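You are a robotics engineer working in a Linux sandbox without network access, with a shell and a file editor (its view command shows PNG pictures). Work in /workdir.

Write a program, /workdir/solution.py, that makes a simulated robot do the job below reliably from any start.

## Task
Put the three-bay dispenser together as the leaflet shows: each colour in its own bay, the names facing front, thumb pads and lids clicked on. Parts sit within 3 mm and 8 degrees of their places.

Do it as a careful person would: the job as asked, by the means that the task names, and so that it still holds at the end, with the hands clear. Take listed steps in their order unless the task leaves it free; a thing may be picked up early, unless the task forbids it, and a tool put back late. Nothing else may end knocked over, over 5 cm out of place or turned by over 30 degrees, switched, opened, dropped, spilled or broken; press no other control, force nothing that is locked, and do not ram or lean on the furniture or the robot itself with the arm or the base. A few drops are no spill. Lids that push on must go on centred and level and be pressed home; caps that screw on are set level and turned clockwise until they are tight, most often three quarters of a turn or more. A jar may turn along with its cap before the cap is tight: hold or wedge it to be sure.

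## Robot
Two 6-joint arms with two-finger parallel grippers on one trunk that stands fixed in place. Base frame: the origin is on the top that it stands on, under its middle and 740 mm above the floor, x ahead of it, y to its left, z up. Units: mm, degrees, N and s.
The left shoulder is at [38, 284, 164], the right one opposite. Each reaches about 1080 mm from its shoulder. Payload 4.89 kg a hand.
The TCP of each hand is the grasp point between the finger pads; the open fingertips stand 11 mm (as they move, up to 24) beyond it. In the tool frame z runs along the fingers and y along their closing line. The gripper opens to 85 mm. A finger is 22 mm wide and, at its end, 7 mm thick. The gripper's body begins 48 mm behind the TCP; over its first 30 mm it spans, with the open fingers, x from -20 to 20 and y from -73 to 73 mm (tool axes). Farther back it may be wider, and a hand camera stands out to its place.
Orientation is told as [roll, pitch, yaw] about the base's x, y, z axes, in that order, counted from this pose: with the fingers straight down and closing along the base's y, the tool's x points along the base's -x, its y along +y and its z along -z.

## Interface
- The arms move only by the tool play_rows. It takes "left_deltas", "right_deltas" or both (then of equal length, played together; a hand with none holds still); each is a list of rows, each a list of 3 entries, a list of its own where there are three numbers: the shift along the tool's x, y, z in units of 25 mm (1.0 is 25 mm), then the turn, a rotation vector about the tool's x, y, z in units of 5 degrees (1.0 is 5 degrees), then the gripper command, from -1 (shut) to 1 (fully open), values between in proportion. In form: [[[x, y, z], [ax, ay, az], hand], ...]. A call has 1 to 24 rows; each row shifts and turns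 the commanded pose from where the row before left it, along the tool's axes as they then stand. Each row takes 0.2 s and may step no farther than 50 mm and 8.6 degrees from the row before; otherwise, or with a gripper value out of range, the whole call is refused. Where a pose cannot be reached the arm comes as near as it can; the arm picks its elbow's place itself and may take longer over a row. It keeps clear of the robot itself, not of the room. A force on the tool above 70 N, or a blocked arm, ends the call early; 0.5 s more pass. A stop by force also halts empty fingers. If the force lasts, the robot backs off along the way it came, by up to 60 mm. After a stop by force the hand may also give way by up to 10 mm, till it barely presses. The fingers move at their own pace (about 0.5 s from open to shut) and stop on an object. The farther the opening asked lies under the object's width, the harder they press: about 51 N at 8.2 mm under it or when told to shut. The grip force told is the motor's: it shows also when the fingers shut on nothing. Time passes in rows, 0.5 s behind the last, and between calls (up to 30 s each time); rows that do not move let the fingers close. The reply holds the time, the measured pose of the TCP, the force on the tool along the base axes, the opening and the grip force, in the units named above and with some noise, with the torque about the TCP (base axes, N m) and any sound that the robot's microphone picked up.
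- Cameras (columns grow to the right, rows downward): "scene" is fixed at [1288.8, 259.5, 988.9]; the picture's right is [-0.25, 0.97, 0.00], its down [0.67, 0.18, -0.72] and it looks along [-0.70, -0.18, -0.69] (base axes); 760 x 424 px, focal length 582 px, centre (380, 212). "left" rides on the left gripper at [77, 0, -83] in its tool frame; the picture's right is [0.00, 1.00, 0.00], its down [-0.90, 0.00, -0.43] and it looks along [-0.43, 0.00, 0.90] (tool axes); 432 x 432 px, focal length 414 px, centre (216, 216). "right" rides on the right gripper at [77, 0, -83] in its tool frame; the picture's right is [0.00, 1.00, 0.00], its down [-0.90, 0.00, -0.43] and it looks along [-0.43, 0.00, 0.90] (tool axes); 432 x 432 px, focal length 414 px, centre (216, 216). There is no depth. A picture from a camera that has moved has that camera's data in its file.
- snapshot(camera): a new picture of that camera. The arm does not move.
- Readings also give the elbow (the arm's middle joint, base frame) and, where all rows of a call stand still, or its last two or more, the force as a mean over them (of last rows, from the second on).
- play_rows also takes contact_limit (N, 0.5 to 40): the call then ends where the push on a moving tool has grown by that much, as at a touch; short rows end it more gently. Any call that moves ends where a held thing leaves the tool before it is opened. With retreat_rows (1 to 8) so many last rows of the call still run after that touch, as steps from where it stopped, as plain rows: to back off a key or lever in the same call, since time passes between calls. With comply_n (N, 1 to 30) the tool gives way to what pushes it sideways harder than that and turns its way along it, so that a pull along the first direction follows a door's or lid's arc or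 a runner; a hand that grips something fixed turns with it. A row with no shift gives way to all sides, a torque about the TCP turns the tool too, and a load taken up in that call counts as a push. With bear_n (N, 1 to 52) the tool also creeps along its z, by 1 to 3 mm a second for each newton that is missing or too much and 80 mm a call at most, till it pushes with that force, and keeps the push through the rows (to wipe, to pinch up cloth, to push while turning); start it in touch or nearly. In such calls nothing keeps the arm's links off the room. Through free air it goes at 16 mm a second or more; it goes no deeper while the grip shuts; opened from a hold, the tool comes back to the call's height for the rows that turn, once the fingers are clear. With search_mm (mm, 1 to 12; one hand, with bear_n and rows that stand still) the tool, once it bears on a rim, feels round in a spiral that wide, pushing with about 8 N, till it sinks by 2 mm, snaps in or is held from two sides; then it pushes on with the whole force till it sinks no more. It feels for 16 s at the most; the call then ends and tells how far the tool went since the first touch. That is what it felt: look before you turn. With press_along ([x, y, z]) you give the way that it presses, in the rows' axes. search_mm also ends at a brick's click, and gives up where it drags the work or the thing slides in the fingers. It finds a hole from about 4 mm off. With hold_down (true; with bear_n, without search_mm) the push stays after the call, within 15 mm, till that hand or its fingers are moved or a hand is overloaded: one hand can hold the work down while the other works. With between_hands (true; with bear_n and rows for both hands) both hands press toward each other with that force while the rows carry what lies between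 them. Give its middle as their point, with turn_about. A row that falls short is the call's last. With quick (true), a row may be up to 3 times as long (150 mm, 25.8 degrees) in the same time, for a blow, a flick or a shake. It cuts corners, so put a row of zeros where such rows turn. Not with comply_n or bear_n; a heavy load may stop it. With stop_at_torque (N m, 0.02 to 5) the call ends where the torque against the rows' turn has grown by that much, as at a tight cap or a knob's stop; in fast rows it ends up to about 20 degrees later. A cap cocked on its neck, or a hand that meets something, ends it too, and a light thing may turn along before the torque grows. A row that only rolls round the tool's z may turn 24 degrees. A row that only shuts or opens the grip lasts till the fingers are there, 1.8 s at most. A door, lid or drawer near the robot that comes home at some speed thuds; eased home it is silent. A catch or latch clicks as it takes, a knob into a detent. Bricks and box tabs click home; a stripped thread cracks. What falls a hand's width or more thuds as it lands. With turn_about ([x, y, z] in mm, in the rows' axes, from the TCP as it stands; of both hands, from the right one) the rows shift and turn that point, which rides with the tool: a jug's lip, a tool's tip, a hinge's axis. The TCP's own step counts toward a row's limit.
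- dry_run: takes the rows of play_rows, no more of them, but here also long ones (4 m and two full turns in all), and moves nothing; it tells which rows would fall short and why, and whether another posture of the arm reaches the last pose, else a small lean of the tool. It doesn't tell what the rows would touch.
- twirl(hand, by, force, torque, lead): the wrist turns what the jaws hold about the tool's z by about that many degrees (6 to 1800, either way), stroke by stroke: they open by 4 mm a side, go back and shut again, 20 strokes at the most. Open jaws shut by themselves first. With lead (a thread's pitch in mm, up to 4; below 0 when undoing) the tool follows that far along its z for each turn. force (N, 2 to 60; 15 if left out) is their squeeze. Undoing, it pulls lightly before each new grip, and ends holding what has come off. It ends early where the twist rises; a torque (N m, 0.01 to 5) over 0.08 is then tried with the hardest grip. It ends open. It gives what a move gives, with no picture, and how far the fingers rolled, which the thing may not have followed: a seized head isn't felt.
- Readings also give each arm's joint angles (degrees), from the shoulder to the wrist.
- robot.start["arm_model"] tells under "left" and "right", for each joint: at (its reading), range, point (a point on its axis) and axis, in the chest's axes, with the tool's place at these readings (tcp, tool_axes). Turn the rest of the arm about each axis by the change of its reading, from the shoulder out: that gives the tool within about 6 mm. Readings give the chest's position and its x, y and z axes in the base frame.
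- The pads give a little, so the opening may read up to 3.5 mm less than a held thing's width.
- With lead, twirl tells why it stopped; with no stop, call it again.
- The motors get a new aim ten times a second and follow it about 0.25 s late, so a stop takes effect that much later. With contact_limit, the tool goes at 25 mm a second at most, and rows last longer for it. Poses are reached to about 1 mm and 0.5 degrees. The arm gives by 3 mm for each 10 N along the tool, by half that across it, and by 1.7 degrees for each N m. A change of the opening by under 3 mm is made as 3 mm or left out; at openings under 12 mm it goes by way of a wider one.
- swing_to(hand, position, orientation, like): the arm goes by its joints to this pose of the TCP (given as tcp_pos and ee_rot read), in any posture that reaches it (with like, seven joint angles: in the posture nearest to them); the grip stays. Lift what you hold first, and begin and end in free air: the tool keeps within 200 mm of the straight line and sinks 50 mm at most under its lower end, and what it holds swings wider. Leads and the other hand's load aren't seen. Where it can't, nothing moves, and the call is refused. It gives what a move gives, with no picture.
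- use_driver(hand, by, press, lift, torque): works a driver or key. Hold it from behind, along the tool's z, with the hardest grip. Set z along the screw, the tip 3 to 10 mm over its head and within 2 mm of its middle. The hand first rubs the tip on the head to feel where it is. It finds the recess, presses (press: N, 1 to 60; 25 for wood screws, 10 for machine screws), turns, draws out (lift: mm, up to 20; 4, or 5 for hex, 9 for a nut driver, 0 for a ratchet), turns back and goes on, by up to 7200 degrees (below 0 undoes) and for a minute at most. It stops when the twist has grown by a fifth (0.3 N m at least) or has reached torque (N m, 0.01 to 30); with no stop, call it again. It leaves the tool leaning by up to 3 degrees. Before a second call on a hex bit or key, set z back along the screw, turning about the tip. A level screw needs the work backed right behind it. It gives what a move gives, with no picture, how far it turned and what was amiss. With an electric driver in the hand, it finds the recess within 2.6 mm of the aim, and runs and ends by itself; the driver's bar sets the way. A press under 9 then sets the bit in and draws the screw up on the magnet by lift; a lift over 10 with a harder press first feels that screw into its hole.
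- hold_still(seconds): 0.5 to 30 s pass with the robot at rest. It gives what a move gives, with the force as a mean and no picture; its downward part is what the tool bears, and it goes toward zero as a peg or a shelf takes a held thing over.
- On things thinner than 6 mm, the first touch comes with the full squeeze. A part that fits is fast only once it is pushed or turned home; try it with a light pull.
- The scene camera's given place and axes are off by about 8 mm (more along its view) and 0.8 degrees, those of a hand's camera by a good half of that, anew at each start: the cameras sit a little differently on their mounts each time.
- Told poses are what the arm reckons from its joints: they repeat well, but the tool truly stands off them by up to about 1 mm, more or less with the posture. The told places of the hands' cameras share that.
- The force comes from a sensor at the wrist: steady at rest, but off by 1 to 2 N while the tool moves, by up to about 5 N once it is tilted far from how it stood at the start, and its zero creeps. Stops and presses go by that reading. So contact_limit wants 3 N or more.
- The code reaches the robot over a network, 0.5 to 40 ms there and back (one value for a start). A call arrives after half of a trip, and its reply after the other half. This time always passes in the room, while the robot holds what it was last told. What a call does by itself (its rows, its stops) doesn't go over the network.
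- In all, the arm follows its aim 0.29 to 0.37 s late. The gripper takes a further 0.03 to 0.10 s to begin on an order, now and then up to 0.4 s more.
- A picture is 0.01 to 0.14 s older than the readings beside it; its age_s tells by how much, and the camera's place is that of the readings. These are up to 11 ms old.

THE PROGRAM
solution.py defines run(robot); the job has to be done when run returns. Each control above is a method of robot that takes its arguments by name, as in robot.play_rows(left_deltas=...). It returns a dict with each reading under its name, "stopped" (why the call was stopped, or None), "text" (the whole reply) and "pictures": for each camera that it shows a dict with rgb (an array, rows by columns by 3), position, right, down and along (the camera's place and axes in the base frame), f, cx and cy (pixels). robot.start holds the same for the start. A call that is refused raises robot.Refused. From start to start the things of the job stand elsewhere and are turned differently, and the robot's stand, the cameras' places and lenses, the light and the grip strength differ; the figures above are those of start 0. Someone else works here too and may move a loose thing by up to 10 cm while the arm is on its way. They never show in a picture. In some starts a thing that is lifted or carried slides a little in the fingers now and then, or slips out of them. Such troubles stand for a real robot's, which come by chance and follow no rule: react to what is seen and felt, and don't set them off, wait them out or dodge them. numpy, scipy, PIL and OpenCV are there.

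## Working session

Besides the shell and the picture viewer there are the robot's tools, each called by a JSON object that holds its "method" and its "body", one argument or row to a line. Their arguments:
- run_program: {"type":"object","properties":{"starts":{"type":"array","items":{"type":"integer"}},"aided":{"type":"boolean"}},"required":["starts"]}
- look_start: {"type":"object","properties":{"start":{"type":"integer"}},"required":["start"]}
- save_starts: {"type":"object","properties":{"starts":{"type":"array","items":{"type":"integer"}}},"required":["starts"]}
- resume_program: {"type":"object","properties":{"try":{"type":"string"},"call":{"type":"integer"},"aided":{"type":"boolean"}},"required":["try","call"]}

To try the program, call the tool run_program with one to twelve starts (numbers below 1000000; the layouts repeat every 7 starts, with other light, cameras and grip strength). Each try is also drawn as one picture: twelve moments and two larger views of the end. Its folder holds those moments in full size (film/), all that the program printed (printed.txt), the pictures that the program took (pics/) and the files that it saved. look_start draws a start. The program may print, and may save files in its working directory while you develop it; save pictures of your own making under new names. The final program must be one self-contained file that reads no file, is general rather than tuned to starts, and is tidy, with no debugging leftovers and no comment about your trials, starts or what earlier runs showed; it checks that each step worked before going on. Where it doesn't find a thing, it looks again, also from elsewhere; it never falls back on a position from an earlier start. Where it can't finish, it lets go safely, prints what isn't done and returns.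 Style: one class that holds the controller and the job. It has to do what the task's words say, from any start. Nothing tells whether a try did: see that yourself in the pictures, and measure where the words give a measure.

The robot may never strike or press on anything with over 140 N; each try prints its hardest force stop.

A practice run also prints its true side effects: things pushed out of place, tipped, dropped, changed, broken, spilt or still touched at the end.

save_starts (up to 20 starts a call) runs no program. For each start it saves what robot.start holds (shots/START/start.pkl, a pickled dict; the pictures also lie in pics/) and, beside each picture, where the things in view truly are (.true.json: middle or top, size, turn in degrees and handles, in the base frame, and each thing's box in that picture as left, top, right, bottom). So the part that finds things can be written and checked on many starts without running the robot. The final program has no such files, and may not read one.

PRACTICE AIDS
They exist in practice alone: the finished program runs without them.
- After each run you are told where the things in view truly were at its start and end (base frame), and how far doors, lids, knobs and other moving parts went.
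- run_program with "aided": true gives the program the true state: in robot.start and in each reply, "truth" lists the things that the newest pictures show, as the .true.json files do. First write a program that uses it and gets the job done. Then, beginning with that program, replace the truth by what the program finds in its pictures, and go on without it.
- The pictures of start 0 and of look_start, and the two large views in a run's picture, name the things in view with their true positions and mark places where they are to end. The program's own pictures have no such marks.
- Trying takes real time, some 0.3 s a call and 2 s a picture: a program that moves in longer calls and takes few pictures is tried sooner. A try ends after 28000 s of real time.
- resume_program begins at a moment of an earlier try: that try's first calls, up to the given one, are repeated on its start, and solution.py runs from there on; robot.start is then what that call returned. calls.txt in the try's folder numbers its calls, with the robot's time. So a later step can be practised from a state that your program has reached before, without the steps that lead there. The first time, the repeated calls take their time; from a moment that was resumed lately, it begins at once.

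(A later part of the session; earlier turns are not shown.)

```bash
cd /workdir && cat src/f_job.py dev/debug.py
```

```text
    # ---- Choosing a grasp ----

    def effort(self, part, pose, grasp):
        """What it costs to hold a part at a pose by a grasp, and the wrist's angle; the cost may be infinite."""
        tool = pose @ grasp.pose
        tilt = lean(tool @ FINGERS_DOWN)
        if tilt > 62:
            return np.inf, 0
        key = (grasp.width, *np.round(tool[:3].ravel(), 2))
        if key not in self.efforts:
            points = carry(tool, np.vstack([self.hands[grasp.width + extra] for extra in (0, 16)]))
            room = gap(points + 4 * UP, self.around(part), 15)
            clear = room > 2 and points[:, 2].min() > carry(pose, part.corners)[:, 2].min() + 1.5
            angles = joint_angles(self.arm, tool) if clear else None
            failures = sum(np.all(apart(tool, failed) < (15, 18)) for failed in self.failed_tools)
            cost = strain(self.arm, angles) + (tilt / 25) ** 2 + (15 - room) / 3 + 8 * failures
            self.efforts[key] = cost, 0 if angles is None else angles[5]
        return self.efforts[key]

    def plan(self, part, goals):
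        """The easiest grasp and goal for moving a part in one go, or None; it must be possible to go on from there."""
        every = list(grasps(part))
        self.hands = {width + extra: make_hand(width + extra).points
                      for width, _ in PARTS[part.kind].grips for extra in (0, 16)}
        self.efforts, reachable, options = {}, {}, []
        for grasp in every:
            taking, wrist = self.effort(part, part.pose, grasp)
            for goal in goals if np.isfinite(taking) else ():
                leaving, wrist_then = self.effort(part, goal, grasp)
                if np.isfinite(leaving):
                    options.append((taking + leaving + abs(wrist_then - wrist) / 240 + grasp.width / 4, grasp, goal))

        def reached(tool):
            key = tuple(np.round(tool[:3].ravel(), 2))
            if key not in reachable:
                reachable[key] = self.in_reach(tool)
            return reachable[key]

        for _, grasp, goal in sorted(options, key=lambda option: option[0]):
            if len(reachable) > 150:
                break
            if reached(part.pose @ grasp.pose) and reached(goal @ grasp.pose) and (lean(goal) < 1 or any(
                    abs(other.tilt) <= 50 and self.effort(part, goal, other)[0] < 10 for other in every)):
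                return grasp, goal
        return None

    def turn_over(self, part):
        """Set a part that cannot go straight to its seat down on a free spot: upright, or else lying better."""
        spec, others = PARTS[part.kind], self.around(part)
        standing = [turn(z=a) for a in ROUND] if spec.hollow else []
        lying = [turn(z=a) @ turn(y=tip) @ turn(z=heading) for tip, _ in spec.falls[:1]
                 for _, heading in spec.grips for a in ROUND]
        for attitudes in (standing, lying):
            goals = [shift(*spot) @ resting(part, attitude, 4)
                     for spot in (*self.spots, centre(part)[:2]) for attitude in attitudes]
            plan = self.plan(part, [goal for goal in goals if gap(carry(goal, part.points), others, 12) >= 12])
            if plan:
                self.pick(part, plan[0])
                self.put_down(plan[1])
                return
        raise RuntimeError(f"there is no way to take the {part.kind}")

    # ---- Handling parts ----

    def pick(self, part, grasp):
        """Take a part, looking once more on the way down and before the fingers shut."""
        self.opening = grasp.width + 16
        self.failed_tools.append(part.pose @ grasp.pose)
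        fingers = carry(part.pose @ grasp.pose, make_hand(grasp.width).corners)[:, 2].min()
        clearance = max(35, carry(part.pose, part.corners)[:, 2].max() + 15 - fingers)
        self.travel(shift(z=clearance) @ part.pose @ grasp.pose)
        for height in (clearance, 0):
            if not self.follow(part, self.snap(), (2, 2, 0.3, 0, 0, 2)):
                self.failed_tools.pop()
                raise RuntimeError(f"the {part.kind} is no longer where it was")
            self.settle(shift(z=height) @ part.pose @ grasp.pose)
            if height:
                self.move([part.pose @ grasp.pose], step=5, contact_limit=6)
        self.set_fingers(0)
        if abs(self.width - grasp.width) > 3.5:
            self.set_fingers(grasp.width + 16)
            raise RuntimeError(f"the fingers did not take the {part.kind} squarely")
        self.failed_tools.pop()
        part.hold, part.width, part.origin = inverse(self.tool) @ part.pose, self.width, part.pose
        part.hold[1, 3] = 0
        self.held = part
        self.move([shift(z=10) @ self.tool], step=5)

    def measure_held(self, view):
        """Find how the held part sits in the fingers."""
        part = self.held
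        if not self.follow(part, view, (1.5, 0.2, 3, 0.3, 2, 0.3), self.tool, (9, 10)):
            poses = [self.tool @ shift(x, 0, z) @ turn(y=a) @ part.hold
                     for x, z, a in product((-4, 4), (-4, 3, 10), (-10, 0, 10))]
            expected, fits = part.pose, []
            for part.pose in poses:
                self.follow(part, view, (3, 0.2, 4, 0.3, 6, 0.3), self.tool, (9, 10))
                fits.append((self.support(part, view), part.pose))
            support, pose = max(fits, key=lambda entry: entry[0])
            part.pose = pose if support > 0.42 else expected
        part.hold = inverse(self.tool) @ part.pose

    def push_down(self, goal, most):
        """Lower the tool to a pose and push there with up to a force, giving way sideways.

        Ends at a click, or when the tool is well past the pose. Returns how far above the pose it came to rest.
        """
        rest, self.aim = self.force, self.tool
        self.play(paced([self.tool, shift(z=-2) @ goal], 3), contact_limit=4)
        for _ in range(30):
            push = self.force - rest
            if self.clicked or push[2] > most - 1.5 or self.tool[2, 3] < goal[2, 3] - 5:
                break
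            step = np.clip((most - push[2]) / 3, 1, 2.5)
            if not self.play([shift(*np.clip(0.1 * push[:2], -0.8, 0.8), -step) @ self.aim]):
                break
        height = self.tool[2, 3] - goal[2, 3]
        self.play([shift(z=0.3) @ self.tool])
        return height

    def release(self):
        part, self.held = self.held, None
        self.set_fingers(part.width + 14)
        self.move([shift(z=50) @ self.tool], step=20)

    def put_down(self, pose):
        """Set the held part down gently at a pose on a tray or on the table."""
        self.travel(shift(z=PARTS[self.held.kind].lead + 12) @ pose @ inverse(self.held.hold))
        self.measure_held(self.snap())
        self.settle(shift(z=PARTS[self.held.kind].lead + 12) @ pose @ inverse(self.held.hold))
        self.clicked = False
        self.push_down(shift(z=-3) @ pose @ inverse(self.held.hold), 4)
        self.release()

    def insert(self, goal):
        """Lower the held part into its seat, given in the frame; where it sticks, try a little to each side."""
        part, spec = self.held, PARTS[self.held.kind]
        self.clicked = False
        for aside in ((0, 0), (0, -1.5), (1.5, 0), (-1.5, 0), (0, 1.5), (2.5, -2), (-2.5, -2), (2.5, 2), (-2.5, 2)):
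            self.travel(self.frame.pose @ shift(0, *spec.hover) @ goal @ inverse(part.hold))
            view = self.snap()
            self.measure_held(view)
            if not self.follow(self.frame, view, (1.5, 1.5, 0, 0, 0, 0.4)):
                raise RuntimeError("the frame is no longer where it was")
            tool = self.frame.pose @ shift(*aside) @ goal @ inverse(part.hold)
            if part.kind == "chamber":
                self.move([self.frame.pose @ shift(y=-2.5, z=spec.lead + 4) @ goal @ inverse(part.hold)],
                          step=4, contact_limit=5)
            self.settle(shift(z=spec.lead + 4) @ tool)
            if abs(self.push_down(tool, spec.push)) < 4 or self.clicked:
                return
            self.move([shift(z=spec.lead + 6) @ self.tool], step=8)
        raise RuntimeError(f"the {part.kind} would not go into its seat")

    def press_home(self, part):
        """Press on a part's top with the shut fingertips until it clicks."""
        top = carry(part.pose, (0, 0, part.corners[:, 2].max() + finger_reach(0)))
        tool = shift(*top) @ turn(z=yaw(self.tool @ FINGERS_DOWN)) @ FINGERS_DOWN
        self.opening = 0
        self.travel(shift(z=20) @ tool)
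        self.settle(shift(z=6) @ tool)
        self.push_down(tool, 60)
        self.move([shift(z=45) @ self.tool], step=20)
        self.set_fingers(50)

    # ---- The job ----

    def seat_pose(self, seat):
        """A seat's pose in the frame; that of a lid follows its chamber."""
        if seat.kind == "lid":
            below = next(other for other in self.seats if (other.kind, other.bay) == ("chamber", seat.bay))
            return at_height(below.pose, PARTS["lid"].seat[1])
        return shift(BAYS[seat.bay], *PARTS[seat.kind].seat)

    def sits(self, part, seat):
        return alike(part, part.pose, self.frame.pose @ self.seat_pose(seat), 3, 6)

    def fill(self, seat):
        """Bring the right part into a seat, click it on if it is one that clicks, and check it."""
        spec, place = PARTS[seat.kind], self.frame.pose @ self.seat_pose(seat)
        parts = [part for part in self.loose if (part.kind, part.colour) == self.wanted(seat)]
        if not parts:
            raise RuntimeError(f"no {seat.kind} was found for the {self.colours[seat.bay]} bay")
        part = min(parts, key=lambda part: np.linalg.norm(centre(part) - place[:3, 3]))
        for _ in range(4):
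            self.examine(part)
            if self.sits(part, seat):
                self.clicked = getattr(part, "clicked", False)
                break
            plan = self.plan(part, [place @ turn(z=spin) for spin in spec.spins])
            if plan:
                goal = inverse(self.frame.pose) @ plan[1]
                self.pick(part, plan[0])
                self.insert(goal)
                self.release()
                part.pose = self.frame.pose @ goal
                break
            self.turn_over(part)
        else:
            raise RuntimeError(f"the {part.kind} could not be turned the right way up")
        self.check(part, seat)
        if spec.clicks and not self.clicked:
            self.press_home(part)
            self.check(part, seat)
            if not self.clicked:
                raise RuntimeError(f"the {part.kind} did not click")
        within = inverse(self.frame.pose) @ part.pose
        seat.part = part
        seat.pose = shift(*within[:2, 3], spec.seat[1]) @ turn(z=yaw(within))
        self.loose = [other for other in self.loose if other is not part]
        self.build_frame(self.frame.pose)

    def check(self, part, seat):
        """See that a part sits in its seat."""
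        part.clicked, view = self.clicked, self.snap()
        if not (self.follow(self.frame, view, (1, 1, 0, 0, 0, 0.3))
                and self.follow(part, view, (2, 2, 1, 0.5, 0.5, 2)) and self.sits(part, seat)):
            raise RuntimeError(f"the {part.kind} does not seem to sit in its seat")

    def inspect(self):
        """Look at the whole dispenser from two sides; a part that shows but is out of place counts as not done."""
        self.opening, views, pose = 85, [], self.frame.pose
        for _ in range(2):
            views.append(self.look_closely(self.frame, views, 400))
        self.fit(self.frame, views, (3, 3, 0, 0, 0, 1))
        pose, missing = self.frame.pose, []
        for seat in self.seats:
            self.build_frame(pose, without=seat)
            part = posed(seat.part, pose @ seat.pose)
            self.fit(part, views, (2, 2, 1, 0.5, 0.5, 2))
            borne = np.concatenate([self.borne_out(part, view) for view in views])
            if len(borne) > 40 and seat.kind != "pump" and (borne.mean() < 0.4 or not self.sits(part, seat)):
                missing.append(seat)
                self.loose.append(part)
        for seat in missing:
            seat.part = None
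        self.build_frame(pose)
        if missing:
            raise RuntimeError("not all parts are in place")

    def assemble(self):
        """Fill the empty seats step by step; within a step, those that gave trouble come last."""
        for kind in PARTS:
            for seat in sorted((s for s in self.seats if s.kind == kind and not s.part), key=lambda s: s.tries):
                seat.tries += 1
                self.fill(seat)
        self.inspect()

    def let_go(self):
        """Put a held part back where it came from and lift the hand."""
        if self.held:
            self.move([shift(z=PARTS[self.held.kind].lead + 8) @ self.tool], step=10)
            self.put_down(self.held.origin)
        self.move([at_height(self.tool, max(300, self.tool[2, 3]))])

    def run(self):
        self.park_left_arm()
        done, idle = 0, 0
        for _ in range(MOST_SETBACKS):
            try:
                self.let_go()
                self.survey(3 + idle // 2)
                self.assemble()
                print("The dispenser is put together.")
                break
            except (RuntimeError, self.robot.Refused) as trouble:
                print(f"Looking again: {trouble}.")
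            filled = sum(bool(seat.part) for seat in self.seats)
            done, idle = filled, idle + 1 if filled == done else 0
        else:
            print("Not done:", ", ".join(f"the {seat.kind} of bay {seat.bay + 1}" for seat in self.seats
                                         if not seat.part) or "the last check")
        try:
            self.let_go()
        except (RuntimeError, self.robot.Refused) as trouble:
            print(f"The hand could not be drawn clear: {trouble}.")


def run(robot):
    Assembler(robot).run()


# ======== development only ========
import pickle, time, traceback, sys, os
np.set_printoptions(suppress=True, linewidth=220, precision=1)
NAMES = {"pump": "dispenser pump", "lid": "chamber lid", "frame": "dispenser frame"}
WORDS = {"yellow": "shampoo", "pink": "rinse", "teal": "gel"}


class Spy:
    def __init__(self, robot, owner):
        self._r, self._o, self.start, self.Refused, self.calls = robot, owner, robot.start, robot.Refused, 0

    def __getattr__(self, name):
        def call(**kw):
            r = getattr(self._r, name)(**kw)
            self.calls += 1
            o = self._o
            o.t = r.get("t", o.t)
            if name == "snapshot" and "truth" in r:
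                o.truth = r["truth"]
            if r.get("stopped") or r.get("heard"):
                o.log("   !", name, (r.get("stopped") or "")[:110], r.get("heard"), r.get("right_ft_force"))
            if name == "dry_run" and "fall short" in r["text"]:
                o.log("   dry:", r["text"][23:130])
            return r
        return call


class Debug(Assembler):
    def __init__(self, robot):
        self.t, self.truth, self.shots, self.file = 0, [], [], open("log.txt", "w", buffering=1)
        self.t0 = time.process_time()
        super().__init__(Spy(robot, self))
        self.raw = robot

    def log(self, *a):
        print(f"{self.t:6.1f} #{self.robot.calls}", *a, file=self.file)

    def off(self, item):
        name = NAMES.get(item.kind) or (f"{item.colour} thumb pad" if item.kind == "pad" else f"{WORDS.get(item.colour)} chamber")
        mid = carry(item.pose, (0, 0, 56)) if item.kind == "frame" else centre(item)
        c = [t for t in self.truth if t["name"] == name]
        if not c:
            return f"at {mid} lean {lean(item.pose):.1f} yaw {yaw(item.pose):.1f}"
        t = min(c, key=lambda t: np.linalg.norm(mid - t["centre"]))
        return f"at {mid} err {mid - t['centre']} lean {lean(item.pose):.1f}/{t['tilt']} yaw {yaw(item.pose):.1f}/{t['yaw']}"

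    def snap(self):
        view = super().snap()
        view.n = len(self.shots)
        self.shots.append(dict(picture=view.picture, tool=self.tool, width=self.width, truth=self.truth, marks=[],
                               caller=sys._getframe(1).f_code.co_name, t=self.t))
        return view

    def mark(self, item, view):
        o = self.outline(view, item, self.in_sight(view, item))
        b = self.borne_out(item, view)
        if hasattr(view, "n"):
            self.shots[view.n]["marks"].append((item.kind, item.colour, item.pose, o.pixels, b))
            self.shots[view.n].update(mount_error=self.mount_error, gains=self.gains, around=[(i.kind, i.colour, i.pose) for i in self.around()])
        return f"{b.sum()}/{len(b)}"

    def follow(self, item, view, spread, axes=None, most=(6, 6)):
        before = item.pose
        ok = super().follow(item, view, spread, axes, most)
        d = change(before, item.pose)
        self.log(f"  follow[{view.n}]", item.kind, ok, self.mark(item, view), "moved", centre(item) - carry(before, item.middle), d[1], self.off(item))
        return ok

    def look_closely(self, item, views, distance):
        view = super().look_closely(item, views, distance)
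        self.last_views = [*views, view]
        self.log(f"  look[{view.n}]", item.kind, "heading %.0f elev %.0f" % (np.degrees(np.arctan2(view.told[1, 2], view.told[0, 2])), lean(view.told) - 90))
        return view

    def rank(self, part, poses, views):
        ranked = super().rank(part, poses, views)
        rival = max([s for s, c in ranked if not alike(part, c.pose, ranked[0][1].pose)], default=-99)
        self.log("  rank", len(poses), "best %.0f rival %.0f" % (ranked[0][0], rival), "hollow", [round(float(self.hollowness(ranked[0][1], v)), 1) for v in views], self.off(ranked[0][1]))
        return ranked

    def examine(self, part):
        try:
            super().examine(part)
        finally:
            self.log(" examined", part.kind, part.colour, [self.mark(part, v) for v in self.last_views], self.off(part))

    def find_frame(self, views):
        ok = super().find_frame(views)
        self.log("frame", ok, ok and ([self.mark(self.frame, v) for v in self.last_views], self.off(self.frame), self.colours, change(np.eye(4), self.mount_error)))
        return ok

    def find_parts(self, views, believed):
        ok = super().find_parts(views, believed)
        self.log("parts", ok, len(views), "leaflet", self.leaflet and self.leaflet.pose[:2, 3])
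        for p in self.loose:
            self.log("   ", p.kind, p.colour, [self.mark(p, v) for v in views], self.off(p))
        return ok

    def plan(self, part, goals):
        p = super().plan(part, goals)
        self.log(" plan", len(goals), p and ("w", p[0].width, "tilt", p[0].tilt, "yaw %.0f -> %.0f" % (yaw(part.pose @ p[0].pose @ FINGERS_DOWN), yaw(p[1] @ p[0].pose @ FINGERS_DOWN)), "lean %.0f" % lean(p[1]), str(p[1][:3, 3])))
        return p

    def pick(self, part, grasp):
        super().pick(part, grasp)
        self.log(" picked", part.kind, "w", self.width, "hold", part.hold[:3, 3])

    def travel(self, goal):
        self.top = 0
        super().travel(goal)

    def push_down(self, goal, most):
        self.trace, f0 = [], self.force
        h = super().push_down(goal, most)
        self.log(f"  push {most} -> {h:.1f} click {self.clicked}", " ".join(f"{t[2, 3] - goal[2, 3]:.1f}:{(f - f0)[2]:.0f}({(f - f0)[0]:.0f},{(f - f0)[1]:.0f})" for t, f in self.trace), "xy", (self.tool - goal)[:2, 3])
        self.trace = None
        return h

    def play(self, poses, **options):
        ok = super().play(poses, **options)
        if getattr(self, "trace", None) is not None:
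            self.trace.append((self.tool, self.force))
        return ok

    def fill(self, seat):
        self.log("=====", seat.kind, seat.bay, "cpu %.0f" % (time.process_time() - self.t0))
        super().fill(seat)

    def let_go(self):
        self.save()
        super().let_go()

    def survey(self, least):
        try:
            super().survey(least)
        except Exception as e:
            self.log("SETBACK in survey", repr(e))
            raise

    def assemble(self):
        try:
            super().assemble()
        except Exception as e:
            self.log("SETBACK", repr(e), [f.name for f in traceback.extract_tb(e.__traceback__) if f.name not in ("assemble", "fill")])
            print(f"[t={self.t} call {self.robot.calls}]", end=" ")
            raise

    def save(self):
        pickle.dump(self.shots, open("data.pkl", "wb"))


MOST_SETBACKS = 7


def run(robot):
    d = Debug(robot)
    try:
        d.run()
    except Exception:
        print(traceback.format_exc()[-900:])
    finally:
        d.save()
        print("t", d.t, "calls", d.robot.calls, "pics", len(d.shots), "cpu %.0f" % (time.process_time() - d.t0))
```

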